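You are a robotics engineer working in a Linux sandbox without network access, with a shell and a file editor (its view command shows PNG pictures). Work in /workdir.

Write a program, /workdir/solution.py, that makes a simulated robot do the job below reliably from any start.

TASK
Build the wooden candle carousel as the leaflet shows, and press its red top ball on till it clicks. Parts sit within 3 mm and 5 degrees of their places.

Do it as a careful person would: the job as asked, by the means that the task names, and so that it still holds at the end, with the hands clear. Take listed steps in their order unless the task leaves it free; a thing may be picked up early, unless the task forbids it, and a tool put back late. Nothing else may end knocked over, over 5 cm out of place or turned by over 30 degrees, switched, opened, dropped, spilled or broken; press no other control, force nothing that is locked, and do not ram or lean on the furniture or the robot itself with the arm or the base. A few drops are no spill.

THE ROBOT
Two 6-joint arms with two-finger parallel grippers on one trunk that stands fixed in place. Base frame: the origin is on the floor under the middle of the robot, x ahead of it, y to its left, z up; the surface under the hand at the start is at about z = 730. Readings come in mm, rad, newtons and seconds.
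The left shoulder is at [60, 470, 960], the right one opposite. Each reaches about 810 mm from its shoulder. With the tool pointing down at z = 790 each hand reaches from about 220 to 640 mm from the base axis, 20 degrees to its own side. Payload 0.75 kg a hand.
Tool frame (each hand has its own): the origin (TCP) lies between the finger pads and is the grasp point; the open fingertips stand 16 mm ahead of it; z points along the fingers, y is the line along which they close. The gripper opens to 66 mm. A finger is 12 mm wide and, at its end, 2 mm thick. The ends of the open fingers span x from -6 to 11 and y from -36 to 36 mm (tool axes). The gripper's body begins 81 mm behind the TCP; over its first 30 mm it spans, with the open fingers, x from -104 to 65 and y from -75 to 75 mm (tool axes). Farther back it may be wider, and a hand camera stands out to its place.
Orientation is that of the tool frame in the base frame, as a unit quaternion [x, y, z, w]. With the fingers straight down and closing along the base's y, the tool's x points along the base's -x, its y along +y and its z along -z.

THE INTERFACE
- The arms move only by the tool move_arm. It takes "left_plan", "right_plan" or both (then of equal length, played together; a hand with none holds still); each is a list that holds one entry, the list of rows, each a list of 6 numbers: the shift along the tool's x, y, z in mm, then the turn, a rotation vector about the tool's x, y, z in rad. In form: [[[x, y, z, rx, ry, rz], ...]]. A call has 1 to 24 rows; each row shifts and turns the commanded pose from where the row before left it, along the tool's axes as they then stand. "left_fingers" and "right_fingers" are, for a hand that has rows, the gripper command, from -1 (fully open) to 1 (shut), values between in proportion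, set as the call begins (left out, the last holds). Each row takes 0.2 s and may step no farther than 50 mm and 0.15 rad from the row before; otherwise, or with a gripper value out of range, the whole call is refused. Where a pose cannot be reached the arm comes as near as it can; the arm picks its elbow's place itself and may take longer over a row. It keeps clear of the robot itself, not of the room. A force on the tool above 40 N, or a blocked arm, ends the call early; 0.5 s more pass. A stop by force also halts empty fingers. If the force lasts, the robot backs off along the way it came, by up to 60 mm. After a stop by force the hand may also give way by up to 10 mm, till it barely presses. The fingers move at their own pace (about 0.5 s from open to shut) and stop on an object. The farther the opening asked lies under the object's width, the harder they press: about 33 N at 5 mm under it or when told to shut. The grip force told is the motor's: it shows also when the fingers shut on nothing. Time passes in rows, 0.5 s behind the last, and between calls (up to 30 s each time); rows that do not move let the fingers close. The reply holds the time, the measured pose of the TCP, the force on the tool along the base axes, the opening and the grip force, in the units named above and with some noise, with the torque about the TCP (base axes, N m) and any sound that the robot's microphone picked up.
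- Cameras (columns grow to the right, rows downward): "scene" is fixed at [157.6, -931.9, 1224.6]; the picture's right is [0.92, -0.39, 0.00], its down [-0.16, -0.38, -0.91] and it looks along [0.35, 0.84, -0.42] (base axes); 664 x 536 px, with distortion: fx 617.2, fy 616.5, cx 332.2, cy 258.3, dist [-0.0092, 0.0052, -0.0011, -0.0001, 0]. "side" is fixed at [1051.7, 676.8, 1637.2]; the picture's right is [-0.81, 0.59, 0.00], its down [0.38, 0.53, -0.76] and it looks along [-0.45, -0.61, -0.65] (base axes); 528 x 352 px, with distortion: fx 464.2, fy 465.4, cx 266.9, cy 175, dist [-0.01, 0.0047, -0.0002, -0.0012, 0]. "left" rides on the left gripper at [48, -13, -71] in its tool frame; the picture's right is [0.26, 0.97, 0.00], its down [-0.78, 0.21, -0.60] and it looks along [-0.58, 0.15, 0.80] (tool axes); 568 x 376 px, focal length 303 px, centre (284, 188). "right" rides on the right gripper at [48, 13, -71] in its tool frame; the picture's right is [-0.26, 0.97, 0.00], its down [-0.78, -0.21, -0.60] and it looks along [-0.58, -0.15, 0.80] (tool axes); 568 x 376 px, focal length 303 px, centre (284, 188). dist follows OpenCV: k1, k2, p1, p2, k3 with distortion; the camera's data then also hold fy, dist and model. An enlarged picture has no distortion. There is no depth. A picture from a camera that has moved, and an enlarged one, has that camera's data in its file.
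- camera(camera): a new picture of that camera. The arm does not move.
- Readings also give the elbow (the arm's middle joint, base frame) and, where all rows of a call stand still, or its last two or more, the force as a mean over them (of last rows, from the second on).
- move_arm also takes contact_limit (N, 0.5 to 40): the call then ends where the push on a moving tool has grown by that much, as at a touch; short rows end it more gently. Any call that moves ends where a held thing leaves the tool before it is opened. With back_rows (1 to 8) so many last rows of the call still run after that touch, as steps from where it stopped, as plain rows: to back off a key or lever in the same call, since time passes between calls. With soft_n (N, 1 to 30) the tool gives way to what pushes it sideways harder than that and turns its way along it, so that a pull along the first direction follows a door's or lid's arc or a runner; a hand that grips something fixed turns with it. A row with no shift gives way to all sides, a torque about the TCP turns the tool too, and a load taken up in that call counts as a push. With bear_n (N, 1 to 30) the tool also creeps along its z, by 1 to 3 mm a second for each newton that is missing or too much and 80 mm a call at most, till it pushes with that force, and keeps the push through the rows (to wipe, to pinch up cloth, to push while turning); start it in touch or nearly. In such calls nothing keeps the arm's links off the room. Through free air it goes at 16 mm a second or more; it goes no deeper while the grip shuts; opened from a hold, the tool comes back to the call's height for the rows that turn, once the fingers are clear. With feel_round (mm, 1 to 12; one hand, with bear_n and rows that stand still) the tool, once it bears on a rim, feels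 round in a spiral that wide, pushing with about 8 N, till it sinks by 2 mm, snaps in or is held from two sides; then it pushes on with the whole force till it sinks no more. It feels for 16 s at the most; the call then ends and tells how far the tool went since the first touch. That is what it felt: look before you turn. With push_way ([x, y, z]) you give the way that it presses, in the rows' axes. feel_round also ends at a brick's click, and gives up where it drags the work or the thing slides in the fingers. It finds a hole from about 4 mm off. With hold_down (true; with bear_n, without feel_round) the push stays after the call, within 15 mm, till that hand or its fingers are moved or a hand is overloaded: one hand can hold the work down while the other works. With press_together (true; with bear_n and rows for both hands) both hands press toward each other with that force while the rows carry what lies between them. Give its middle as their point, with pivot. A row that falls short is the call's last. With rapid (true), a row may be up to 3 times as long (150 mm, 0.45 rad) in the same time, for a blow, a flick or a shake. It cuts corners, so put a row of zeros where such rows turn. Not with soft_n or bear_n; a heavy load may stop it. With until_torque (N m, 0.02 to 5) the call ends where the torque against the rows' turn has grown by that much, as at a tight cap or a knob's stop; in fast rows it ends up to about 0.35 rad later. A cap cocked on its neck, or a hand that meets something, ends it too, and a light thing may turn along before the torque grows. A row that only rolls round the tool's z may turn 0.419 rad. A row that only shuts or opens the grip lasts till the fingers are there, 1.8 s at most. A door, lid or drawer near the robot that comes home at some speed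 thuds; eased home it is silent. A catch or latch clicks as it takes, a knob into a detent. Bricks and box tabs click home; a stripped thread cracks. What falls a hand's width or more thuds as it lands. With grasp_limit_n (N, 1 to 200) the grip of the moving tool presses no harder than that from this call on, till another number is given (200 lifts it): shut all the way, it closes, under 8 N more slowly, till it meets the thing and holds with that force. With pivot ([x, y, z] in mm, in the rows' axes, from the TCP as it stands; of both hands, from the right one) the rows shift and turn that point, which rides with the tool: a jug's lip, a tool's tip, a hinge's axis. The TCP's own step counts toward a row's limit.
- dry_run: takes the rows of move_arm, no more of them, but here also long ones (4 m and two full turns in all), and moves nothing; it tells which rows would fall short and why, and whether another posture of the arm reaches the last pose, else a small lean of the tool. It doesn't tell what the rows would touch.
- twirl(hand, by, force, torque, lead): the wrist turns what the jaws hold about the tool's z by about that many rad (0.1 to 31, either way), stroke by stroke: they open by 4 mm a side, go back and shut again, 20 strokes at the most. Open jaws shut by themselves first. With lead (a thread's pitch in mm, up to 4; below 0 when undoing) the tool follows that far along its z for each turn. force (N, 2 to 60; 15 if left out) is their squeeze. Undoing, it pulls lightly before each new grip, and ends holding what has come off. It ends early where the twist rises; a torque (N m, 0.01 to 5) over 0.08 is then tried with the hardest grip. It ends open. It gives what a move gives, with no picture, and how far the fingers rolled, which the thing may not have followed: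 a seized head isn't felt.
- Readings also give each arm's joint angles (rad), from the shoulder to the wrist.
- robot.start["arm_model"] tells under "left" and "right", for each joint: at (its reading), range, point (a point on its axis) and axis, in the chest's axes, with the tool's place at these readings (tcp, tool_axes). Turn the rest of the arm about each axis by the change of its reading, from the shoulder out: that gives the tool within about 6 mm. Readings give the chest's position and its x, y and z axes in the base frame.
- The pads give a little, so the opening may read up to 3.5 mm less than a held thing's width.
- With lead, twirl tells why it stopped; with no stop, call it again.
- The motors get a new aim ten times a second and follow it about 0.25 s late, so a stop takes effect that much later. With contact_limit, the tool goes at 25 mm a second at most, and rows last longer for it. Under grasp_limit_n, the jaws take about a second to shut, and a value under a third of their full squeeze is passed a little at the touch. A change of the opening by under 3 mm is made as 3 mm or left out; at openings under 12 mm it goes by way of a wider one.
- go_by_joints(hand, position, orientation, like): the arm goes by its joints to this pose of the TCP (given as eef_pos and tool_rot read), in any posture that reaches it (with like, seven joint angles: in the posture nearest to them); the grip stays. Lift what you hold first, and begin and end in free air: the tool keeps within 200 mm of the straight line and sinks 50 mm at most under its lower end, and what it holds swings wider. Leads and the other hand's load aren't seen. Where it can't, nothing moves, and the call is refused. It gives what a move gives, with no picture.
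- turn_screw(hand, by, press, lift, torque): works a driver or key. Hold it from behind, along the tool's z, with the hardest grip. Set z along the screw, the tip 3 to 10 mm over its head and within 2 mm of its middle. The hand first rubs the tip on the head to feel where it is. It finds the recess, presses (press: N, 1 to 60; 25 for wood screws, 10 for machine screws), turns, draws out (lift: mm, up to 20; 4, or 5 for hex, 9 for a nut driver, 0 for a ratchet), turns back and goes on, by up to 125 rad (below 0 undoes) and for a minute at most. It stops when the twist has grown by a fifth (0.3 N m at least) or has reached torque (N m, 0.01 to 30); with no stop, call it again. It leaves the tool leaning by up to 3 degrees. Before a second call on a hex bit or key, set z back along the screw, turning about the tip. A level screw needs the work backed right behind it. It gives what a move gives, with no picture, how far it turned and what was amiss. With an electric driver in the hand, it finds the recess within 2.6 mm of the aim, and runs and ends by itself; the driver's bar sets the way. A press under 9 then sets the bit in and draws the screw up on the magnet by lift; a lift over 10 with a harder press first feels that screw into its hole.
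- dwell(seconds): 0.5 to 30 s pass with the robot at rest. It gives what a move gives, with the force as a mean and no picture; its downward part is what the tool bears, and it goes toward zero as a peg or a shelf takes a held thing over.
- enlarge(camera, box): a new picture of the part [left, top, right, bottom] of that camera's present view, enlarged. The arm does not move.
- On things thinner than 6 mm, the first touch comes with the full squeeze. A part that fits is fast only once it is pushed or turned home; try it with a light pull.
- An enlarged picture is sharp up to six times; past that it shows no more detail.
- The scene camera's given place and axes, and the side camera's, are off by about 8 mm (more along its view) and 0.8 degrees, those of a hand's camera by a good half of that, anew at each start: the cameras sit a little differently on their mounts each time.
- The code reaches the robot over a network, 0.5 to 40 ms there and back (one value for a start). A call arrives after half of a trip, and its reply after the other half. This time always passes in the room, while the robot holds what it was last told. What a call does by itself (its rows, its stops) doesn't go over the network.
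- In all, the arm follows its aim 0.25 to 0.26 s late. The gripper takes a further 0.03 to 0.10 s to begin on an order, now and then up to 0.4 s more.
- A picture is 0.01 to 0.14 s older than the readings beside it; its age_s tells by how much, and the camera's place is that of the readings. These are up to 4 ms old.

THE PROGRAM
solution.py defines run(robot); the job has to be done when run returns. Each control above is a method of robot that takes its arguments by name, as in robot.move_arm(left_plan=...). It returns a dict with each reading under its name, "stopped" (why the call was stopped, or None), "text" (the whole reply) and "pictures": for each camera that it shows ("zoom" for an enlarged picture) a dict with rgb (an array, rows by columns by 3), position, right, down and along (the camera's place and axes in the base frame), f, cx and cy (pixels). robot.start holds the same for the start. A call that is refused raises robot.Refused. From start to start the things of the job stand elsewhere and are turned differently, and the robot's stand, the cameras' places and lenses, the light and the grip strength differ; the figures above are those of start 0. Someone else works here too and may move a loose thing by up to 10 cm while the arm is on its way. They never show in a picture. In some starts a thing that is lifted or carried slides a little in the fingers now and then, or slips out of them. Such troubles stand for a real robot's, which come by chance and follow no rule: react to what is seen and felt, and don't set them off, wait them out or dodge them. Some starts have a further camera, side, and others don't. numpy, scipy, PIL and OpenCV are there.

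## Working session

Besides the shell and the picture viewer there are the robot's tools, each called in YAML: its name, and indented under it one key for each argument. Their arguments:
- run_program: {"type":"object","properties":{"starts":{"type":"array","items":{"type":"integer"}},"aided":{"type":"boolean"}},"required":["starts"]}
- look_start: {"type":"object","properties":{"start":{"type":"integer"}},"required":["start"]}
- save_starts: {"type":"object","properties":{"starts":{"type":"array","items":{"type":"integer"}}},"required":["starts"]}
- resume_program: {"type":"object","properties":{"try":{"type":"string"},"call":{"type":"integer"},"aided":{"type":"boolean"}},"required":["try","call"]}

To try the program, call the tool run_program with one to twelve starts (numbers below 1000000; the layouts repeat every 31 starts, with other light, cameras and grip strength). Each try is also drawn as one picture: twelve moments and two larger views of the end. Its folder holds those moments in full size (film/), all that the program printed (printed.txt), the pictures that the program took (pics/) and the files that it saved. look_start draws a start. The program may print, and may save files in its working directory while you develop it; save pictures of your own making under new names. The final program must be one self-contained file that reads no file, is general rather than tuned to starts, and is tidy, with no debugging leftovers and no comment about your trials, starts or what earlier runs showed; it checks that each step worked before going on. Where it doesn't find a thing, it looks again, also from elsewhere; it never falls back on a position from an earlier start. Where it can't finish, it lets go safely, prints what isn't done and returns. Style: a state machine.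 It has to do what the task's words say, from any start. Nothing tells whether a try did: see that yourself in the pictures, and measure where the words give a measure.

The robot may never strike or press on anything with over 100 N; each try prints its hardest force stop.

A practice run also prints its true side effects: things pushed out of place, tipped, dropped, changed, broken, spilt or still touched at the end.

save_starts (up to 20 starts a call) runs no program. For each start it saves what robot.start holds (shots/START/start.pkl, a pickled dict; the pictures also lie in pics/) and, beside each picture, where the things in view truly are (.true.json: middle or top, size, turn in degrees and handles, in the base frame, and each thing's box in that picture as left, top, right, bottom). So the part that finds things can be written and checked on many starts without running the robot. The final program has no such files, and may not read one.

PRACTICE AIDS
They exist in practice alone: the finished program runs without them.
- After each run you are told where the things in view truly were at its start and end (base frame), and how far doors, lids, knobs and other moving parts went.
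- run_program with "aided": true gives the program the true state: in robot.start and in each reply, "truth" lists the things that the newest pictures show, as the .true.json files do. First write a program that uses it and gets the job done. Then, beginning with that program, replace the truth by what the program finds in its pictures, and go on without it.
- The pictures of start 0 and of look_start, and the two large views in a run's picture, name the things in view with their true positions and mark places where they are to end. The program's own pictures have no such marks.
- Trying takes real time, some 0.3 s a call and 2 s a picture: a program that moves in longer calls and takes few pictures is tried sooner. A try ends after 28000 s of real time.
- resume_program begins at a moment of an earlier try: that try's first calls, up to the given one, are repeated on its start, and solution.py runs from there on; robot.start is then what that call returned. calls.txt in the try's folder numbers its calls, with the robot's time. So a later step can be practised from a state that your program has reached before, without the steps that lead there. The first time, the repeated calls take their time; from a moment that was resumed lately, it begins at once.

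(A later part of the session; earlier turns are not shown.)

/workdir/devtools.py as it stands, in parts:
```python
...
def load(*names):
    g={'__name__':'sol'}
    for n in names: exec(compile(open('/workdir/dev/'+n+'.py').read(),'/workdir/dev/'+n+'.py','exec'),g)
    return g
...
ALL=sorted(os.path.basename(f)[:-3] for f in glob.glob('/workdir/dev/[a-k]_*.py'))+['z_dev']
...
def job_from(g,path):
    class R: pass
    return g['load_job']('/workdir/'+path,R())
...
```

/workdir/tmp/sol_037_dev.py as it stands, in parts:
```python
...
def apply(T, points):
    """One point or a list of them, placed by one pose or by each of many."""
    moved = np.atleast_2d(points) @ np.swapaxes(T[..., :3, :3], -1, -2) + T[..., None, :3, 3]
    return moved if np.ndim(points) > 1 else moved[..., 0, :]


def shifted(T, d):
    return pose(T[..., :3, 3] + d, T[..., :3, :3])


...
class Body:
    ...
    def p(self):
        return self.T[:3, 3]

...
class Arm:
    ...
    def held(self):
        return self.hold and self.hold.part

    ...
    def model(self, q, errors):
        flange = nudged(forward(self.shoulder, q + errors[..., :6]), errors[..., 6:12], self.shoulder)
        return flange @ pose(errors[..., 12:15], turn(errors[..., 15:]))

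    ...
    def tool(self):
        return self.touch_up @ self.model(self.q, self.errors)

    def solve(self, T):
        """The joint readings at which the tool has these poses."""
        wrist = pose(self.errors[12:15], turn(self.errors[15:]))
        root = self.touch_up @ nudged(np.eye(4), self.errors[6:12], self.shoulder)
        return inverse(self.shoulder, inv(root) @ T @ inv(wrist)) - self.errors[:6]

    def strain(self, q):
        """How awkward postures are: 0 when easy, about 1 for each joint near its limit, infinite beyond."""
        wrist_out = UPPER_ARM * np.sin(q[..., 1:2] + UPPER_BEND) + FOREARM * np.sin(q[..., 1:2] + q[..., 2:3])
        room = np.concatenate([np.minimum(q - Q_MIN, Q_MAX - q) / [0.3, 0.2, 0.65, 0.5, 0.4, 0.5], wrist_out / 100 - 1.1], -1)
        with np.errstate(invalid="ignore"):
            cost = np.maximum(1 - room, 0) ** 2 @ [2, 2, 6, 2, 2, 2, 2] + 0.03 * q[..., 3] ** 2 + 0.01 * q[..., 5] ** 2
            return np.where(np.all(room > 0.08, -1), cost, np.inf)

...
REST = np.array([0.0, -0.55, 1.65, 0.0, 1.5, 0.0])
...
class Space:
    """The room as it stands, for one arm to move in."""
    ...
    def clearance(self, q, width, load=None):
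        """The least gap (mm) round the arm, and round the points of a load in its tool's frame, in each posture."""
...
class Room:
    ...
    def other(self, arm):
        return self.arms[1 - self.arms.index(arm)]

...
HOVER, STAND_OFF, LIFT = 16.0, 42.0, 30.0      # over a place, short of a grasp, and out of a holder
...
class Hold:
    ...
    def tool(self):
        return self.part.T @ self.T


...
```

```bash
cd /workdir && cat dev/z_dev.py devtools.py tmp/r8.py; cat sm lg
```

```text
# ---- dev only
import pickle as _pk, os as _os, time as _tm, json as _js, sys as _sys, re as _re
np.set_printoptions(suppress=True, linewidth=220, precision=2)
DEV = dict(calls=0, out=None, t0=_tm.time(), sim=0.0, looks=0, cfg={})


def note(*a):
    if DEV['out']:
        print('[%d %.0fs %.0fr]' % (DEV['calls'], DEV['sim'], _tm.time() - DEV['t0']), *[np.round(np.array(x, float), 2).tolist() if isinstance(x, (float, np.floating, tuple)) else x for x in a], file=DEV['out'], flush=True)


def trace(e):
    if not isinstance(e, Setback) and DEV['out']:
        import traceback; traceback.print_exc(file=DEV['out']); DEV['out'].flush()


def miss(A, B, about):
    return (step_between(B, A, about) * [1, 1, 1, 1 / DEG, 1 / DEG, 1 / DEG]).round(1).tolist()


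def tilt_of(hold):
    T = hold.T
    return int(round(np.arctan2(np.hypot(T[0, 2], T[1, 2]), -T[2, 2]) / DEG)) * (1 if T[2, 0] > 0 else -1)


def said(arm, reply):
    if DEV['cfg'].get('raw') and reply['stopped']: note('stopped', reply['stopped'])
    extra = [l for l in reply['text'].split('\n') if l and not _re.match(r'(time_s|left_|right_|chest|truth|\w+ joints allow)', l)]
    if extra: note('said', arm.hand, extra)
    if DEV['cfg'].get('forces'): note('force', reply[arm.hand + '_wrist_force'], reply[arm.hand + '_width'])


def logged(arm, path, driven, free):
    if DEV['out']:
        with open('moves.txt', 'a') as f:
            print(HANDS.index(arm.hand), int(free), int(arm.hold is not None), *path[0], *path[-1], *arm.command, *arm.q, *(arm.way * driven), *(path[-1] - path[-2]), file=f)


def sighting(arm, camera, miss, surprise):
    if DEV['out']:
        with open('sight.txt', 'a') as f:
            print(DEV['calls'], HANDS.index(arm.hand), int(arm.hold is not None), surprise, *arm.q, *arm.way, *(camera.T @ inv(arm.mount))[:3].ravel(), *miss, *np.sqrt(np.diag(camera.spread)), file=f)


def sketch(look):
    ims = []
    for v in look.views:
        im = np.clip(v.rgb, 0, 255).astype(np.uint8)[..., ::-1].copy()
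        for c in contours([v], look.others + [look.part], look.bodies, 300):
            c.scan(4); ok = ((abs(c.offset) < 1.6) & (c.merit > 0.25)).any(1)
            for u, o in zip(c.origin, ok):
                col = ((0, 255, 0) if o else (0, 0, 255)) if c.body is look.part else ((255, 255, 0) if o else (255, 0, 255))
                cv2.circle(im, tuple((u * 16).astype(int)), 16, col, -1, cv2.LINE_AA, 4)
        cv2.putText(im, v.camera.name, (3, 14), 0, 0.5, (0, 255, 255), 1)
        ims.append(cv2.resize(im, (568, 376), interpolation=cv2.INTER_AREA))
    while len(ims) % 3: ims.append(ims[0] * 0)
    return np.vstack([np.hstack(ims[k:k + 3]) for k in range(0, len(ims), 3)])


def looked(look):
    per = ['%s%.2f/%d' % (v.camera.name[:2], *agreement([v], [look.part], look.bodies)) for v in look.views]
    low = sorted((s, int(n), b.name) for b in look.others for s, n in [agreement(look.wide, [b], look.bodies)] if n > 2 * b.shape.radius + 100)[:1]
    note('look', look.part.name, '%.2f' % agreement(look.views, [look.part], look.bodies)[0], ' '.join(per), 'low', *['%.2f/%d %s' % l for l in low], 'sd', np.sqrt(np.diag(look.part.spread))[:3].round(2).tolist())
    if DEV['out']:
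        cv2.imwrite('look%04d.jpg' % DEV['calls'], sketch(look), [cv2.IMWRITE_JPEG_QUALITY, 85])


class _Counting:
    def __init__(self, robot): self._r = robot
    def __getattr__(self, name):
        f = getattr(self._r, name)
        if name in ('start', 'Refused'): return f
        def call(**kw):
            DEV['calls'] += 1
            r = f(**kw)
            DEV['sim'] = r.get('time_s', DEV['sim'])
            return r
        return call


def _ids():
    table = {'place%d' % k: p for k, p in enumerate(PLACES)}
    table.update({'shape' + k: s for k, s in SHAPES.items()})
    table.update({'class' + k: c for k, c in globals().items() if isinstance(c, type) and c.__module__ == Job.__module__})
    return table


def dump_job(job, path):
    back = {id(v): k for k, v in _ids().items()}
    class P(_pk.Pickler):
        def persistent_id(self, o):
            if o is job.room.robot: return 'robot'
            if o is job.room.lenses: return 'lenses'
            return back.get(id(o))
    with open(path, 'wb') as f: P(f, 1).dump(job)


def load_job(path, robot):
    table = _ids(); table['robot'] = robot
    table['lenses'] = _pk.load(open(_os.path.dirname(path) + '/lenses.pkl', 'rb'))
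    class U(_pk.Unpickler):
        def persistent_load(self, k): return table[k]
    return U(open(path, 'rb')).load()


def before_look(room, arms, part, spot):
    if DEV['out'] and DEV.get('job'):
        DEV['job'].look_args = arms, part, spot
        dump_job(DEV['job'], 'lk%04d.pkl' % DEV['calls'])


def checkpoint(job):
    DEV['job'] = job
    note('=====', job.state)
    dump_job(job, 'ck%04d_%s.pkl' % (DEV['calls'], job.state))
    cfg = DEV['cfg']
    built = sum(bool(p.place) for p in job.room.parts)
    DEV['states'] = DEV.get('states', 0) + 1
    if built >= cfg.get('until', 99) or DEV['states'] > cfg.get('states', 9999) or _os.path.exists('/workdir/STOP'):
        raise _Stop()


class _Stop(Exception):
    pass


def run(robot):
    DEV['out'] = open('log.txt', 'w')
    cfg = DEV['cfg'] = _js.load(open('/workdir/cfg.json'))
    robot = _Counting(robot)
    if cfg.get('resume'):
        job = load_job('/workdir/' + cfg['resume'], robot)
        DEV['calls'] = int(_re.search(r'ck(\d+)', cfg['resume']).group(1))
        for a in job.room.arms: a.__dict__.setdefault('trail', np.array([a.q])); a.sounds = job.room.__dict__.setdefault('sounds', [])
        for k, v in dict(setback=None, setbacks=0, turns=0, best=0, spurned=[], handovers=0, inspected=False, surveyed=True).items(): job.__dict__.setdefault(k, v)
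        if cfg.get('state'): job.state = cfg['state']
    else:
        job = Job(robot)
    _pk.dump(job.room.lenses, open('lenses.pkl', 'wb'))
    try:
        if cfg.get('script'): exec(open('/workdir/' + cfg['script']).read(), dict(globals(), job=job, room=job.room, robot=robot))
        else: job.run()
    except _Stop: pass
    except Exception:
        import traceback; traceback.print_exc(file=DEV['out']); DEV['out'].flush(); print('crashed')
    for b in job.room.bodies() if job.room.base else []:
        if b.place or b is job.room.base: note('end', b.name, apply(inv(job.room.base.T), b.p).round(1).tolist() if b.place else b.p.round(1).tolist(), 'tilt %.1f' % (angle_between(b.up, Z) / DEG), 'head %.1f' % (heading(inv(job.room.base.T) @ b.T) / DEG))
import pickle,glob,sys,time,os
import numpy as np, cv2
np.set_printoptions(suppress=True,linewidth=200,precision=3)
def load(*names):
    g={'__name__':'sol'}
    for n in names: exec(compile(open('/workdir/dev/'+n+'.py').read(),'/workdir/dev/'+n+'.py','exec'),g)
    return g
def camT(p):
    T=np.eye(4);R=np.c_[p['right'],p['down'],p['along']];U,_,V=np.linalg.svd(R);T[:3,:3]=U@V;T[:3,3]=p['position'];return T
def draw(g,view,bodies,others=None,scale=1,text='',crop=None):
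    im=np.clip(view.rgb,0,255).astype(np.uint8)[...,::-1].copy()
    im=cv2.resize(im,None,fx=scale,fy=scale,interpolation=cv2.INTER_CUBIC)
    for c in g['contours']([view],bodies,bodies if others is None else others,600):
        c.scan(4);ok=((abs(c.offset)<1.0)&(c.merit>0.25)).any(1)
        for u,o in zip(c.origin,ok): cv2.circle(im,tuple((((u+0.5)*scale-0.5)*16).astype(int)),16,(255,255,0) if o else (255,0,255),-1,cv2.LINE_AA,4)
    cv2.putText(im,text,(3,14),0,0.5,(0,255,255),1)
    return im
def sheet(ims,out,cols=3):
    h=max(i.shape[0] for i in ims);w=max(i.shape[1] for i in ims);rows=(len(ims)+cols-1)//cols
    M=np.zeros((rows*h,cols*w,3),np.uint8)
    for k,i in enumerate(ims): M[k//cols*h:k//cols*h+i.shape[0],k%cols*w:k%cols*w+i.shape[1]]=i
    cv2.imwrite(out,M)
ALL=sorted(os.path.basename(f)[:-3] for f in glob.glob('/workdir/dev/[a-k]_*.py'))+['z_dev']
def room_from(g,start,path=None):
    """Room rebuilt from a survey pickle, with its views."""
    path=path or sorted(glob.glob(f'/workdir/runs/*_start{start}/log.pkl'))[-1]
    d=pickle.load(open(path,'rb'))
    class R: pass
    r=R();r.start=pickle.load(open(f'/workdir/shots/{start}/start.pkl','rb'))
    room=g['Room'](r);B=g['Body']
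    cams=[B(n,None,T) for n,T in d['cams']];room.fixed=[c for c in cams if c.name not in g['HANDS']]
    bodies=[B(n,g['SHAPES'][n],T) for n,T in d['bodies']]
    room.base=bodies[0];room.furniture={b.name:b for b in bodies[1:4]}
    for a,(e,db,m,q) in zip(room.arms,d['arms']): a.errors,a.doubt,a.mount,a.q=e,db,m,q;a.command=q.copy()
    views=[]
    for c,rgb,f,centre,screen in d['views']:
        v=g['View'](dict(rgb=rgb,f=f,cx=centre[0]+.5,cy=centre[1]+.5),cams[c]);v.rgb=rgb.astype(np.float32);v.screen=screen.astype(np.float32);views.append(v)
    return room,views
def job_from(g,path):
    class R: pass
    return g['load_job']('/workdir/'+path,R())
def saved_views(g,room,run,numbers):
    """Views of saved pictures, with camera priors; hand cameras placed by the room's calibration."""
    import json
    views,priors,cams=[],[],{}
    for n in numbers:
        d=json.load(open(f'/workdir/runs/{run}/pics/{n:03d}_zoom.json'));d['rgb']=cv2.imread(f'/workdir/runs/{run}/pics/{n:03d}_zoom.png')[...,::-1]
        T=g['picture_pose'](d);name=None
        for k,l in room.lenses.items():
            if k not in g['HANDS'] and np.linalg.norm(T[:3,3]-l['position'])<1: name=k
        if name:
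            if name not in cams:
                cams[name]=g['Body'](name,None,[f for f in room.fixed if f.name==name][0].T);priors.append(g['Prior'](cams[name],.4,.002,room.base.p))
        else:
            for a in room.arms:
                if a.hand in cams and np.linalg.norm(cams[a.hand].raw-T[:3,3])<1: name=a.hand
            if name is None:
                a=[a for a in room.arms if a.hand not in cams][0];name=a.hand
                st=pickle.load(open('/workdir/shots/0/start.pkl','rb'))
                m=g['inv'](g['pose'](st[a.hand+'_eef_pos'],g['Rotation'].from_quat(st[a.hand+'_tool_rot']).as_matrix()))@g['picture_pose'](st['pictures'][a.hand])
                a.q=g['inverse'](a.shoulder,T@g['inv'](m));a.touch_up=np.eye(4);p=a.camera();cams[name]=p.body;p.body.raw=T[:3,3];priors.append(p)
        views.append((d,cams[name]))
    sp=np.vstack([a.spheres() for a in room.arms])
    return [g['View'](d,c,sp) for d,c in views],priors
def look_pics(run,call):
    """Picture numbers of the run of enlarge calls that ends at this call."""
    calls=[int(l.split()[0]) for l in open(f'/workdir/runs/{run}/calls.txt') if 'enlarge' in l]
    pics=sorted(int(os.path.basename(f).split('_')[0]) for f in glob.glob(f'/workdir/runs/{run}/pics/*_zoom.png'))
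    m=dict(zip(calls[::-1],pics[::-1]));out=[]
    while call in m: out.insert(0,m[call]);call-=1
    return out
def serve(g,room,run,call,set_q=False):
    """Makes the room's enlarge calls return the saved pictures of the look that ends at this call."""
    import json
    pics=[]
    for n in look_pics(run,call):
        d=json.load(open(f'/workdir/runs/{run}/pics/{n:03d}_zoom.json'));d['rgb']=cv2.imread(f'/workdir/runs/{run}/pics/{n:03d}_zoom.png')[...,::-1]
        pics.append(d)
    names=[];hands=[]
    st=pickle.load(open('/workdir/shots/0/start.pkl','rb'))
    mounts={a.hand:g['inv'](g['pose'](st[a.hand+'_eef_pos'],g['Rotation'].from_quat(st[a.hand+'_tool_rot']).as_matrix()))@g['picture_pose'](st['pictures'][a.hand]) for a in room.arms}
    for d in pics:
        T=g['picture_pose'](d)
        name=[k for k,l in room.lenses.items() if k not in g['HANDS'] and np.linalg.norm(T[:3,3]-l['position'])<1]
        if not name:
            if set_q:
                if not hands or np.linalg.norm(hands[-1]-T[:3,3])>1:
                    hands.append(T[:3,3]);a=[a for a in room.arms if a.hand==set_q[len(hands)-1]][0]
                    a.q=g['inverse'](a.shoulder,T@g['inv'](mounts[a.hand]));a.touch_up=np.eye(4)
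                name=[set_q[len(hands)-1]]
            else: name=[min(room.arms,key=lambda a:np.linalg.norm((g['forward'](a.shoulder,a.q)@mounts[a.hand])[:3,3]-T[:3,3])).hand]
        names.append(name[0])
    def enlarge(camera,box):
        if camera not in names: return {'pictures':{'zoom':dict(pics[0],rgb=pics[0]['rgb']*0)}}
        k=names.index(camera)
        if names.count(camera)>1: names[k]=None
        return {'pictures':{'zoom':pics[k]}}
    room.robot.enlarge=enlarge
def verbose(g):
    class O:
        def write(s,t): sys.stdout.write(t)
        def flush(s): pass
    g['DEV']['out']=O();os.chdir('/workdir/tmp')
from devtools import *
g=load(*ALL);globals().update({k:v for k,v in g.items() if k[0]!='_' and k not in('load','sheet','draw')})
for f in ['runs/034_start50/ck1451_fetch.pkl','runs/034_start50/ck1495_fetch.pkl']:
    job=job_from(g,f);room=job.room;h=job.plan;arm=h.arm;room.other(arm).q=REST.copy()
    goal=arm.solve(h.tool@pose(-STAND_OFF*Z));sp=Space(room,arm)
    print(h.part.p.round(),goal.round(2),'now',arm.q.round(2),'gaps',sp.clearance(np.array([arm.q,goal]),66),sp.clearance(goal,h.opened))
    T=arm.model(goal,arm.errors)
    for d in (20*Z,50 * Z, 110 * Z,200*Z, -60 * T[:3, 2], 60 * (Z - T[:3, 2]),-120*T[:3,2]):
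        q=arm.solve(shifted(T,d));print('  ',d.round(),q.round(2),arm.strain(q).round(1),sp.clearance(np.nan_to_num(q),66).round(1))
    for lift in (0.15,0.35,0.6):
        for bend in (0,1): q=goal + lift * np.array([0, -1, bend, 0, 0, 0]);print('  ',lift,bend,sp.clearance(q,66).round(1),end='')
    print()
#!/usr/bin/env python3
# sm run...: one line per built part
import sys,re
for r in sys.argv[1:]:
    print(r);cur=None;t0=0
    for l in open(f'/workdir/runs/{r}/log.txt'):
        m=re.match(r'\[(\d+) (\d+)s (\d+)r\] +(.*)',l)
        if not m: print('   ',l.rstrip()[:200]);continue
        c,s,rt,x=int(m[1]),int(m[2]),int(m[3]),m[4]
        if cur is None: cur=dict(c=c,plan='',seen=0,steps=0,push=[],low=1,ev=[])
        if x.startswith('plan'): p=x.split();cur['plan']+=f'{p[1]} {p[3][0]}{p[4]}({p[2]})'+(f'@{p[5]}' if float(p[5]) else '')+' '
        elif x.startswith('seen'): cur['seen']+=1
        elif x.startswith('step'): cur['steps']+=1
        elif x.startswith('push'): cur['push'].append(x.split()[1])
        elif x.startswith('look'): cur['low']=min(cur['low'],float(x.split()[2]))
        elif x.startswith('===== hand'): cur['ev'].append('HO')
        elif x.startswith(('SETBACK','said','EV','missing [\'')): cur['ev'].append(f'{c}:'+x.replace('np.float64','')[:70])
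        elif x.startswith('built'):
            print(f" {cur['c']}-{c} {rt-t0}r {cur['plan']}seen{cur['seen']} st{cur['steps']} push{','.join(cur['push'])} low{cur['low']} {x[6:].replace(', ',' ')}",*cur['ev']);cur=None;t0=rt
    if cur and (cur['plan'] or cur['ev']): print(f" {cur['c']}-{c} {rt-t0}r {cur['plan']}seen{cur['seen']} st{cur['steps']}",*cur['ev'])
    print(f' total {s}s {rt}r')
#!/bin/bash
# lg run [from_call] [lines]: compact log
awk -v f="${2:-0}" '{c=substr($1,2)+0; if (c>=f || $1 !~ /^\[/) print}' /workdir/runs/$1/log.txt | sed -E 's/^\[([0-9]+) [0-9]+s [0-9]+r\]/\1/; s/, / /g' | cut -c1-${W:-170} | grep -v "${V:- look }" | head -${3:-70}
```

```bash
cd /workdir && sed -n 272,309p dev/e_arm.py; sed -n 1,48p dev/i_plan.py
```

```text
        here, weight = apply(self.tool @ inv(goal), point), np.array([1, 1, 0.6, 45, 45, 45])
        J = self.slopes(self.q, here)[:, :6] * weight[:, None] * JOINT_SETS[:, None]
        low, high = np.clip(Q_MIN - self.q, -0.2, 0), np.clip(Q_MAX - self.q, 0, 0.2)
        miss, steps, cure = step_between(self.tool, goal, here) * weight, 0, np.linalg.pinv(J, 1e-3)
        for _ in range(2):
            steps = np.clip(steps + (cure @ miss[..., None])[..., 0], low, high)
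            miss = step_between(self.touch_up @ self.model(self.q + steps, self.errors), goal, point) * weight
        jitter = np.sum((J @ np.linalg.inv(jacobian(self.shoulder, self.q)) * JITTER) ** 2, (1, 2))
        doubt = np.sum(np.sum(J ** 2, 1) * (self.play * np.where(steps * self.way > 0, 0.1, 0.3)) ** 2, 1)
        best = np.argmin(np.sum(miss ** 2, 1) + 0.6 * jitter + doubt + 0.03 * JOINT_SETS.sum(1))
        self.follow([self.q + steps[best]], 8.0, free)

    def reach(self, goal, point, within):
        """Glides to a pose, and edges on while a point that rides with the tool misses its place."""
        self.glide(goal, 8.0)
        for _ in range(3):
            if np.linalg.norm(apply(self.tool @ inv(goal), point) - point) > within:
                self.edge(goal, point)

    def lean(self, q, force, point):
        """How far the command must lie beyond the joints for the hand to bear on a point with a force (N)."""
        torque = np.cross(point - forward(self.shoulder, q)[:3, 3], force)
        return jacobian(self.shoulder, q).T @ np.r_[force, torque] / 1000 / STIFFNESS

    def push(self, force, point, rows=5):
        """Leans on a point with a force for a moment."""
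        lean = self.lean(self.q, force, point + forward(self.shoulder, self.q)[:3, 3] - self.tool[:3, 3])
        pressed = self.q + self.lead(self.q, np.clip(lean / 0.004, -1, 1)) + lean
        self.trail = np.array([self.q])
        self.send(self.within_rows(np.vstack([np.linspace(self.command, pressed, rows), pressed, pressed])))
        self.send(self.within_rows(np.linspace(pressed, self.q + self.lead(self.q, 0), 3)))

    def fingers(self, width, rows=1):
        """Sets the opening while the arm stands still; 0 shuts the fingers on what is between them."""
        self.send(np.tile(self.command, (rows, 1)), **self.opening(width))

    def opening(self, width):
        return {self.hand + "_fingers": float(np.clip(1 - 2 * width / OPEN, -1, 1))}


# ---------------------------------------------------------------- what goes where, and how it is held

class Place:
    """Where a part belongs: its pose on the thing that bears it, and the heights over it at which it threads in."""

    def __init__(self, kind, host, T, *gates):
        self.kind, self.host, self.T, self.gates, self.depth = kind, host, T, gates, gates[0]


PLACES = ([Place("turntable", "base", stood(0, 0, 17.8, 60 * DEG), 10.2)]
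          + [Place("tree", "turntable", pose(polar(PEG_RING, a, 17.8)), 7.2) for a in THIRDS]
          + [Place("post", "base", pose(polar(SOCKET_RING, a, 18.45)), 9.6) for a in THIRDS]
          + [Place("frame", "base", stood(0, 0, 152.9), 45.4, 18.7, 9.6)]
          + [Place("candle", "base", pose(polar(CUP_RING, a + np.pi, 16.25)), 12.75) for a in THIRDS]
          + [Place("hub", "turntable", stood(0, 0, 153.8, -30 * DEG), 26.7)]
          + [Place("vane", "hub", spin(a) @ stood(SLOT_RING, 0, 18), 11.4) for a in SIXTHS]
          + [Place("ball", "hub", stood(0, 0, 19.4), 7.3)])
HOVER, STAND_OFF, LIFT = 16.0, 42.0, 30.0      # over a place, short of a grasp, and out of a holder
PLAY = 12.0                                    # how much wider than a part the fingers open
HANDOVER_COST, TURNING_COST, DETOUR_COST = 5.0, 2.0, 25.0
# Ways to take a part, each with its cost, the fingers' play, and the degrees by which they lean to one side.
MAKESHIFTS = [(0, PLAY, 0), (1.5, 7, 0)] + [(cost, play, side * lean) for side in (-1, 1)
                                            for cost, play, lean in [(2, PLAY, 1.3), (2, 11, 14), (3.5, 8, 20), (5, 9, 27)]]
ORIENTATIONS = Rotation.random(500, random_state=0).as_matrix()


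class Grasps:
    """The ways to hold a kind of part: poses of the tool in its frame, apart from the turns that repeat its shape."""

    def __init__(self, kind, spots, tilts, reaches, sides=24):
        """Each spot is (x, z, width, cost); the tips go past it by one of the reaches. A round part is tried from so many sides."""
        shape, repeats = SHAPES[kind], LOOKS[kind][2] or sides
        self.turns = spin(np.arange(repeats) * 2 * np.pi / repeats)
        round_spot = spots[0][0] == 0
        k, tilt, reach, offset, flip = grid(range(len(spots)), np.multiply(tilts, DEG), reaches,
                                            np.arange(0, 360 / repeats, 15 if round_spot else 360) * DEG, [0] if round_spot else [0, np.pi])
        x, z, self.width, cost = np.array(spots, float)[k].T
        self.pad = np.column_stack([PAD_X + 0 * x, 0 * x, TIP - reach])
        self.T = spin(offset) @ pose(np.c_[x, 0 * x, z], axis_turn(1, np.pi + tilt)) @ spin(flip) @ pose(-self.pad)
        self.cost = cost + 0.25 * tilt ** 2 + 0.2 * (max(reaches) - reach)
        skin = cKDTree(shape.skin)
        for i, T in enumerate(self.T):
            for back, extra in ((0, 3), (10, PLAY), (20, PLAY), (35, PLAY)):
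                points = apply(T, hand_points(self.width[i] + extra) - back * Z)
                if (skin.query(points)[0] - HAND_SPHERES[:, 3]).min() < 0.3:
                    self.cost[i] = np.inf
```

```bash
cd /workdir && V=XXX ./lg 037_start45 1120 60
```

```text
1122 look vane 0.86 sc0.90/626 si0.92/459 le0.91/448 le0.87/491 ri0.75/288 ri0.78/472 low 0.70/528 post sd [0.26 0.26 0.12]
1122   seen [0.2 -0.3 0.0 -1.0 -0.2 -0.6] 0.32 16.45 host tilt 1.94
1123   step 7.9 0.66 8.8
1124   step 4.8 0.82 3.28
1130 look vane 0.89 sc0.95/509 si0.93/418 le0.89/353 le0.85/378 ri0.82/255 ri0.84/422 low 0.74/214 tree sd [0.29 0.26 0.12]
1130   seen [-0.3 -0.3 0.0 0.2 0.5 -0.9] 0.28 2.99 host tilt 2.49
1131   step -1.0 0.83 -0.66
1134     locate left 0 0.46 1984.93 1.91
1134     locate left 1 0.46 1980.6 1.91
1137 look vane 0.88 sc0.93/466 si0.97/387 le0.83/310 le0.82/295 ri0.81/251 ri0.85/395 low 0.75/503 hub sd [0.31 0.26 0.12]
1137   seen [-0.8 0.1 0.0 -0.3 0.0 -0.3] 0.28 0.66 host tilt 2.55
1145 look vane 0.89 sc0.92/519 si0.96/518 le0.87/403 le0.84/585 ri0.83/344 ri0.90/591 low 0.71/672 post sd [0.29 0.24 0.12]
1145 built [-0.1 -0.4 1.1 1.1 3.4 0.1] True
1145 ===== choose
1145 plan vane 5.48 right -40 0.0
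1145 ===== fetch
1149     locate right 0 0.66 1161.54 1.43
1149     locate right 1 0.71 1169.2 1.95
1149     locate right 4 0.73 1144.83 3.71
1150 look vane 0.74 sc0.93/746 si0.76/558 ri0.22/352 ri0.80/560 low 0.76/2322 rack tray sd [0.28 0.44 0.21]
1155 at grasp [0.6 0.4 1.3 -0.5 -0.2 0.3]
1156 width 10.8 of 12.2
1160     locate right 0 0.47 103.99 0.4
1160     locate right 1 0.53 95.25 0.76
1160     locate right 4 0.68 93.9 1.79
1161 look vane 0.88 sc0.86/684 si0.82/303 ri0.91/482 ri0.91/486 low 0.83/1112 rack tray sd [0.3 0.52 0.33]
1162 ===== carry
1162 carry 0.42 0.42 None
1162 ===== fit
1164 SETBACK no free way for the right arm
1164 ===== recover
1167 follow base 0.83 [0.0 -0.0 0.0 0.0 0.0 -0.0]
1170     locate right 0 0.63 50.4 0.19
1170     locate right 1 0.52 46.4 0.16
1170     locate right 4 0.63 46.4 0.59
1171 look vane 0.85 sc0.88/626 si0.86/321 ri0.83/488 ri0.83/484 low 0.86/1016 rack tray sd [0.3 0.52 0.35]
1171 ===== carry
1171 carry 0.41 0.41 None
1171 ===== fit
1172 SETBACK no free way for the right arm
1172 ===== recover
1175 follow base 0.83 [-0.0 -0.0 -0.0 0.0 -0.0 -0.0]
1179 look vane 0.81 sc0.88/613 si0.85/319 ri0.76/482 ri0.75/482 low 0.87/1037 rack tray sd [0.3 0.51 0.33]
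1179 ===== carry
1179 carry 0.41 0.41 None
1179 ===== fit
1180 SETBACK no free way for the right arm
1180 ===== recover
1183 follow base 0.83 [0.0 0.0 0.0 0.0 0.0 0.0]
1183 ===== put_aside
1184 SETBACK no free way for the right arm
1184 ===== recover
1189 follow base 0.83 [0.0 0.0 0.0 0.0 0.0 0.0]
1193 look vane 0.91 sc0.91/591 si0.87/315 ri0.93/486 ri0.91/496 low 0.89/1079 base sd [0.32 0.52 0.31]
1193 ===== carry
1193 carry 0.41 0.41 None
1193 ===== fit
1198     locate right 0 0.4 2230.93 1.41
1198     locate right 1 0.52 2261.16 2.96
1198     locate right 4 0.85 2213.62 5.7
```

```bash
cd /workdir && cat > tmp/r10.py <<'E'
from devtools import *
g=load(*ALL);globals().update({k:v for k,v in g.items() if k[0]!='_' and k not in('load','sheet','draw')})
job=job_from(g,'runs/037_start45/ck1162_fit.pkl');room=job.room;f=job.plan;arm=f.arm;room.other(arm).q=REST.copy()
top=f.place.depth+HOVER
goal=arm.solve(f.tool(top));arm.touch_up=np.eye(4);sp=Space(room,arm)
load_=apply(arm.grip, arm.held.shape.skin[::4]);w=arm.width
print(arm.held.p.round(),arm.held.up,goal.round(2),'now',arm.q.round(2),'gaps',sp.clearance(np.array([arm.q,goal]),w,load_),sp.clearance(np.array([arm.q,goal]),w))
for name,q0 in (('start',arm.q),('goal',goal)):
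    T=arm.model(q0,arm.errors);print(name,T[:3,3],T[:3,2])
    for d in (20*Z,50 * Z, 110 * Z,200*Z, -60 * T[:3, 2], 60 * (Z - T[:3, 2]),-120*T[:3,2]):
        q=arm.solve(shifted(T,d));print('  ',d.round(),q.round(2),arm.strain(q).round(1),sp.clearance(np.nan_to_num(q),w,load_).round(1), sp.clearance(np.linspace(q0,np.nan_to_num(q),8),w,load_).round(1))
    for lift in (0.15,0.35,0.6):
        for bend in (0,1): q=q0 + lift * np.array([0, -1, bend, 0, 0, 0]);print('  ',lift,bend,arm.strain(q).round(1),sp.clearance(np.linspace(q0,q,8),w,load_).round(1))
E
./py tmp/r10.py
```

```text
[307. 190. 770.] [ 0.23 -0.1   0.97] [ 0.89  0.46  1.39 -0.31  0.7   0.6 ] now [ 1.    1.05  1.    1.09  0.7  -1.19] gaps [3.11 6.92] [ 3.11 28.5 ]
start [311.76 162.83 786.17] [-0.19  0.71 -0.68]
   [ 0.  0. 20.] [ 1.    1.01  1.01  1.06  0.72 -1.15] 0.0 3.0 [3.1 3.  2.9 2.9 2.9 3.  3.2 3. ]
   [ 0.  0. 50.] [ 1.    0.95  1.01  1.01  0.75 -1.08] 0.0 3.4 [3.1 2.8 2.9 2.8 2.4 2.4 2.7 3.4]
   [  0.   0. 110.] [ 1.    0.86  0.97  0.91  0.83 -0.95] 0.0 7.8 [3.1 2.7 2.  2.7 4.9 6.5 5.4 7.8]
   [  0.   0. 200.] [ 1.    0.8   0.79  0.78  1.02 -0.74] 0.2 51.5 [ 3.1  1.7  3.2  8.8 12.2 20.2 26.8 51.5]
   [ 12. -43.  41.] [ 0.94  0.86  1.23  1.14  0.72 -1.29] 0.1 5.6 [3.1 3.3 3.4 2.9 2.9 3.2 4.1 5.6]
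   [ 12. -43. 101.] [ 0.94  0.76  1.2   1.03  0.79 -1.14] 0.0 -6.2 [ 3.1  2.9  1.4  1.8  2.4 -3.8 -4.4 -6.2]
   [ 23. -85.  81.] [ 0.87  0.7   1.39  1.14  0.77 -1.34] 0.1 0.3 [3.1 2.9 1.8 2.5 3.6 0.6 1.2 0.3]
   0.15 0 0.0 [3.1 2.8 2.2 1.9 2.7 4.5 7.2 8.7]
   0.15 1 0.0 [3.1 3.5 4.2 4.7 4.9 5.4 6.2 7.1]
   0.35 0 0.0 [ 3.1  2.   3.8  8.7 17.  20.4 29.2 51.5]
   0.35 1 0.0 [3.1 4.5 5.2 7.1 8.4 5.9 5.  5. ]
   0.6 0 0.0 [ 3.1  2.7 11.4 21.4 51.5 51.5 51.5 51.5]
   0.6 1 0.0 [ 3.1  4.9  8.2  5.7  4.8  9.6 18.9 29.5]
goal [461.7  -12.75 967.16] [ 0.55  0.32 -0.77]
   [ 0.  0. 20.] [ 0.89  0.44  1.35 -0.28  0.75  0.57] 0.0 25.0 [ 6.9  9.1 11.6 14.1 16.8 19.5 22.3 25. ]
   [ 0.  0. 50.] [ 0.89  0.42  1.28 -0.25  0.83  0.52] 0.0 51.5 [ 6.9 12.8 19.5 26.4 33.4 40.5 47.6 51.5]
   [  0.   0. 110.] [ 0.89  0.41  1.09 -0.2   1.02  0.44] 0.0 51.5 [ 6.9 21.  36.2 51.5 51.5 51.5 51.5 51.5]
   [  0.   0. 200.] [ 0.89  0.54  0.56 -0.15  1.4   0.32] 1.7 51.5 [ 6.9 35.  51.5 51.5 51.5 51.5 51.5 51.5]
   [-33. -19.  46.] [ 0.93  0.3   1.47 -0.3   0.77  0.61] 0.0 51.5 [ 6.9 13.7 21.6 29.8 38.1 46.3 51.5 51.5]
   [-33. -19. 106.] [ 0.93  0.28  1.3  -0.24  0.95  0.51] 0.0 51.5 [ 6.9 21.2 36.9 51.5 51.5 51.5 51.5 51.5]
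   [-66. -39.  92.] [ 0.97  0.16  1.51 -0.29  0.88  0.6 ] 0.0 51.5 [ 6.9 21.8 38.6 51.5 51.5 51.5 51.5 51.5]
   0.15 0 0.0 [ 6.9 18.6 31.4 44.3 51.5 51.5 51.5 51.5]
   0.15 1 0.0 [ 6.9 10.  15.1 20.1 25.  30.  34.8 39.7]
   0.35 0 0.0 [ 6.9 35.7 51.5 51.5 51.5 51.5 51.5 51.5]
   0.35 1 0.0 [ 6.9 16.7 28.3 39.7 50.6 51.5 51.5 51.5]
   0.6 0 0.0 [ 6.9 51.5 51.5 51.5 51.5 51.5 51.5 51.5]
   0.6 1 0.0 [ 6.9 25.  44.4 51.5 51.5 51.5 51.5 51.5]
```

```bash
cd /workdir && ./sm 037_start40 | grep -v '^    ' | sed -n 1,12p | cut -c1-200; grep -n "without" dev/[g-k]*.py | cut -c1-170
```

```text
037_start40
 0-124 231r turntable r-45(0.38) seen4 st10 push low0.9 [-0.3 -0.1 0.3 0.0 0.0 0.7] True
 124-168 75r tree r30(1.17) seen4 st6 push low0.71 [-0.0 -0.4 0.1 -0.0 -0.0 1.0] True
 168-223 90r tree r45(1.39) seen4 st7 push low0.86 [0.1 -0.3 0.1 0.1 -0.0 1.7] True
 223-277 84r tree l-45(2.35) seen5 st12 push low0.82 [0.4 0.1 0.1 0.0 0.0 0.4] True
 277-347 134r post r45(0.56) seen5 st8 push low0.78 [0.2 -0.1 0.1 -0.3 0.3 0.2] True 293:EV turned -3.36 [(-0.2765100288649326)]
 347-425 139r post r-15(0.32) seen6 st12 push3 low0.86 [0.4 -0.2 0.1 -0.3 0.0 0.0] True
 425-489 101r post r30(0.36) seen4 st11 push low0.82 [-0.1 0.2 0.1 -0.3 -0.0 -0.2] True
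 489-643 209r frame r-30(2.45) seen13 st52 push low0.8 [0.7 0.5 0.1 0.0 0.0 0.1] True
 643-728 378r candle r-30(10.89) seen7 st14 push low0.84 [-0.4 -0.4 0.6 -0.0 0.1 1.1] True HO
 728-781 201r candle r30(0.52) seen4 st7 push low0.81 [-0.1 0.5 -0.4 0.0 0.2 1.0] True
 781-836 130r candle r38(0.52) seen5 st9 push low0.89 [-0.1 0.1 -0.1 -0.2 -0.1 0.2] True
dev/g_room.py:73:    def leeway(self, rotor, rocking, turning, without=None):
dev/g_room.py:77:        prior = Prior(rotor, 0.5 + 10 * rocking, [rocking, rocking, turning], rotor.p, riders=[p for p in self.fast_on(rotor) if p is not without])
dev/g_room.py:115:    def travel(self, arm, goal, width=None, without=(), alone=False):
dev/g_room.py:124:            path = Space(self, arm, without).route(goal, opening)
dev/g_room.py:129:            path = Space(self, arm, without).route(goal, opening, 6.0)
dev/g_room.py:170:    def fixed_views(self, middle, radius, points, without=()):
dev/g_room.py:173:        bodies = [b for b in self.bodies() if b not in without]
```

```bash
cd /workdir && V=' look \|locate' ./lg 037_start40 500 80 | cut -c1-110
```

```text
503 ===== carry
503 carry 0.43 0.43 None
503 ===== fit
511   seen [-1.7 -2.9 -0.0 -0.6 1.2 0.9] 4.15 57.12 host tilt 0.0
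512   step 49.12 1.55 51.16
513   step 48.4 0.73 47.92
514   step 47.92 0.84 47.27
515   step 47.4 0.57 47.53
521   seen [-1.2 -1.1 -0.0 -0.1 0.7 0.3] 1.86 47.07 host tilt 0.0
522   step 47.4 1.54 47.85
523   step 47.85 1.06 48.58
524   step 48.58 1.21 48.67
525   step 48.67 1.06 48.96
526   step 41.9 1.18 42.46
527   step 38.46 1.57 39.98
533   seen [0.9 -0.0 0.0 0.3 -1.2 -0.6] 1.44 39.76 host tilt 0.0
534   step 31.76 0.29 31.45
535   step 23.45 0.31 23.39
541   seen [1.0 0.1 0.0 -0.6 -0.5 -0.3] 1.27 23.8 host tilt 0.0
542   step 22.7 1.61 23.55
543   step 22.7 0.78 23.51
544   step 22.7 0.78 23.51
545   step 22.7 0.73 23.59
546   step 15.2 1.43 17.17
552   seen [0.3 0.0 0.0 0.2 -1.2 -0.5] 0.77 17.01 host tilt 0.0
553   step 20.7 1.46 20.29
554   step 20.7 1.38 20.68
555   step 20.7 1.38 20.77
556   step 20.77 1.38 20.68
562   seen [0.4 -0.6 0.0 -0.4 -0.6 -0.6] 1.25 20.77 host tilt 0.0
563   step 20.77 1.28 21.73
564   step 21.73 0.68 21.44
565   step 15.2 1.87 16.82
571   seen [1.3 0.1 0.0 -0.4 -0.4 -0.5] 1.77 16.52 host tilt 0.0
572   step 20.7 0.88 19.09
573   step 20.7 0.77 20.01
574   step 20.7 0.98 19.84
575   step 20.7 0.96 19.73
576   step 15.2 1.85 17.76
582   seen [1.7 -0.3 0.0 0.1 -0.0 0.0] 1.73 17.94 host tilt 0.0
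583   step 20.7 1.18 20.55
584   step 20.7 0.79 20.7
585   step 20.7 0.87 20.8
586   step 20.8 1.18 20.9
587   step 15.2 0.99 17.11
588   step 13.11 0.74 15.45
594   seen [0.7 0.3 0.0 0.7 -0.2 -0.1] 0.9 15.38 host tilt 0.0
595   step 12.6 1.24 13.31
596   step 13.31 0.95 13.51
597   step 13.51 1.27 13.23
598   step 13.23 0.95 13.63
599   step 13.6 1.02 13.75
600   step 6.1 1.97 7.1
606   seen [1.4 0.7 0.0 -0.2 -0.1 -0.4] 2.0 7.28 host tilt 0.0
607   step 11.6 1.13 11.38
608   step 11.6 0.88 11.22
609   step 11.6 1.06 12.01
610   step 12.01 0.34 11.59
616   seen [0.7 -0.1 0.0 -0.4 -0.1 -0.1] 0.72 11.73 host tilt 0.0
617   step 11.73 1.26 12.57
618   step 12.57 1.09 12.62
619   step 12.62 1.03 12.73
620   step 12.73 0.98 12.79
621   step 6.1 0.5 7.6
622   step 3.6 1.07 3.27
628   seen [-0.5 -0.0 -0.0 0.4 -0.2 0.1] 0.55 3.47 host tilt 0.0
629   step -0.53 1.67 0.91
635   seen [0.6 0.8 0.0 0.3 -0.1 -0.1] 1.09 0.71 host tilt 0.0
643 built [0.7 0.5 0.1 0.0 0.0 0.1] True
643 ===== choose
643 plan candle 10.89 right -30 0.0
643 ===== fetch
650 at grasp [0.4 -0.5 0.2 -0.2 -0.0 -0.1]
651 width 12.4 of 13.9
657 ===== carry
657 carry inf 10.7 45
657 ===== hand_over
668 at grasp [-0.1 -0.0 -0.3 0.4 0.1 -0.4]
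669 width 12.4 of 13.9
677 ===== carry
```

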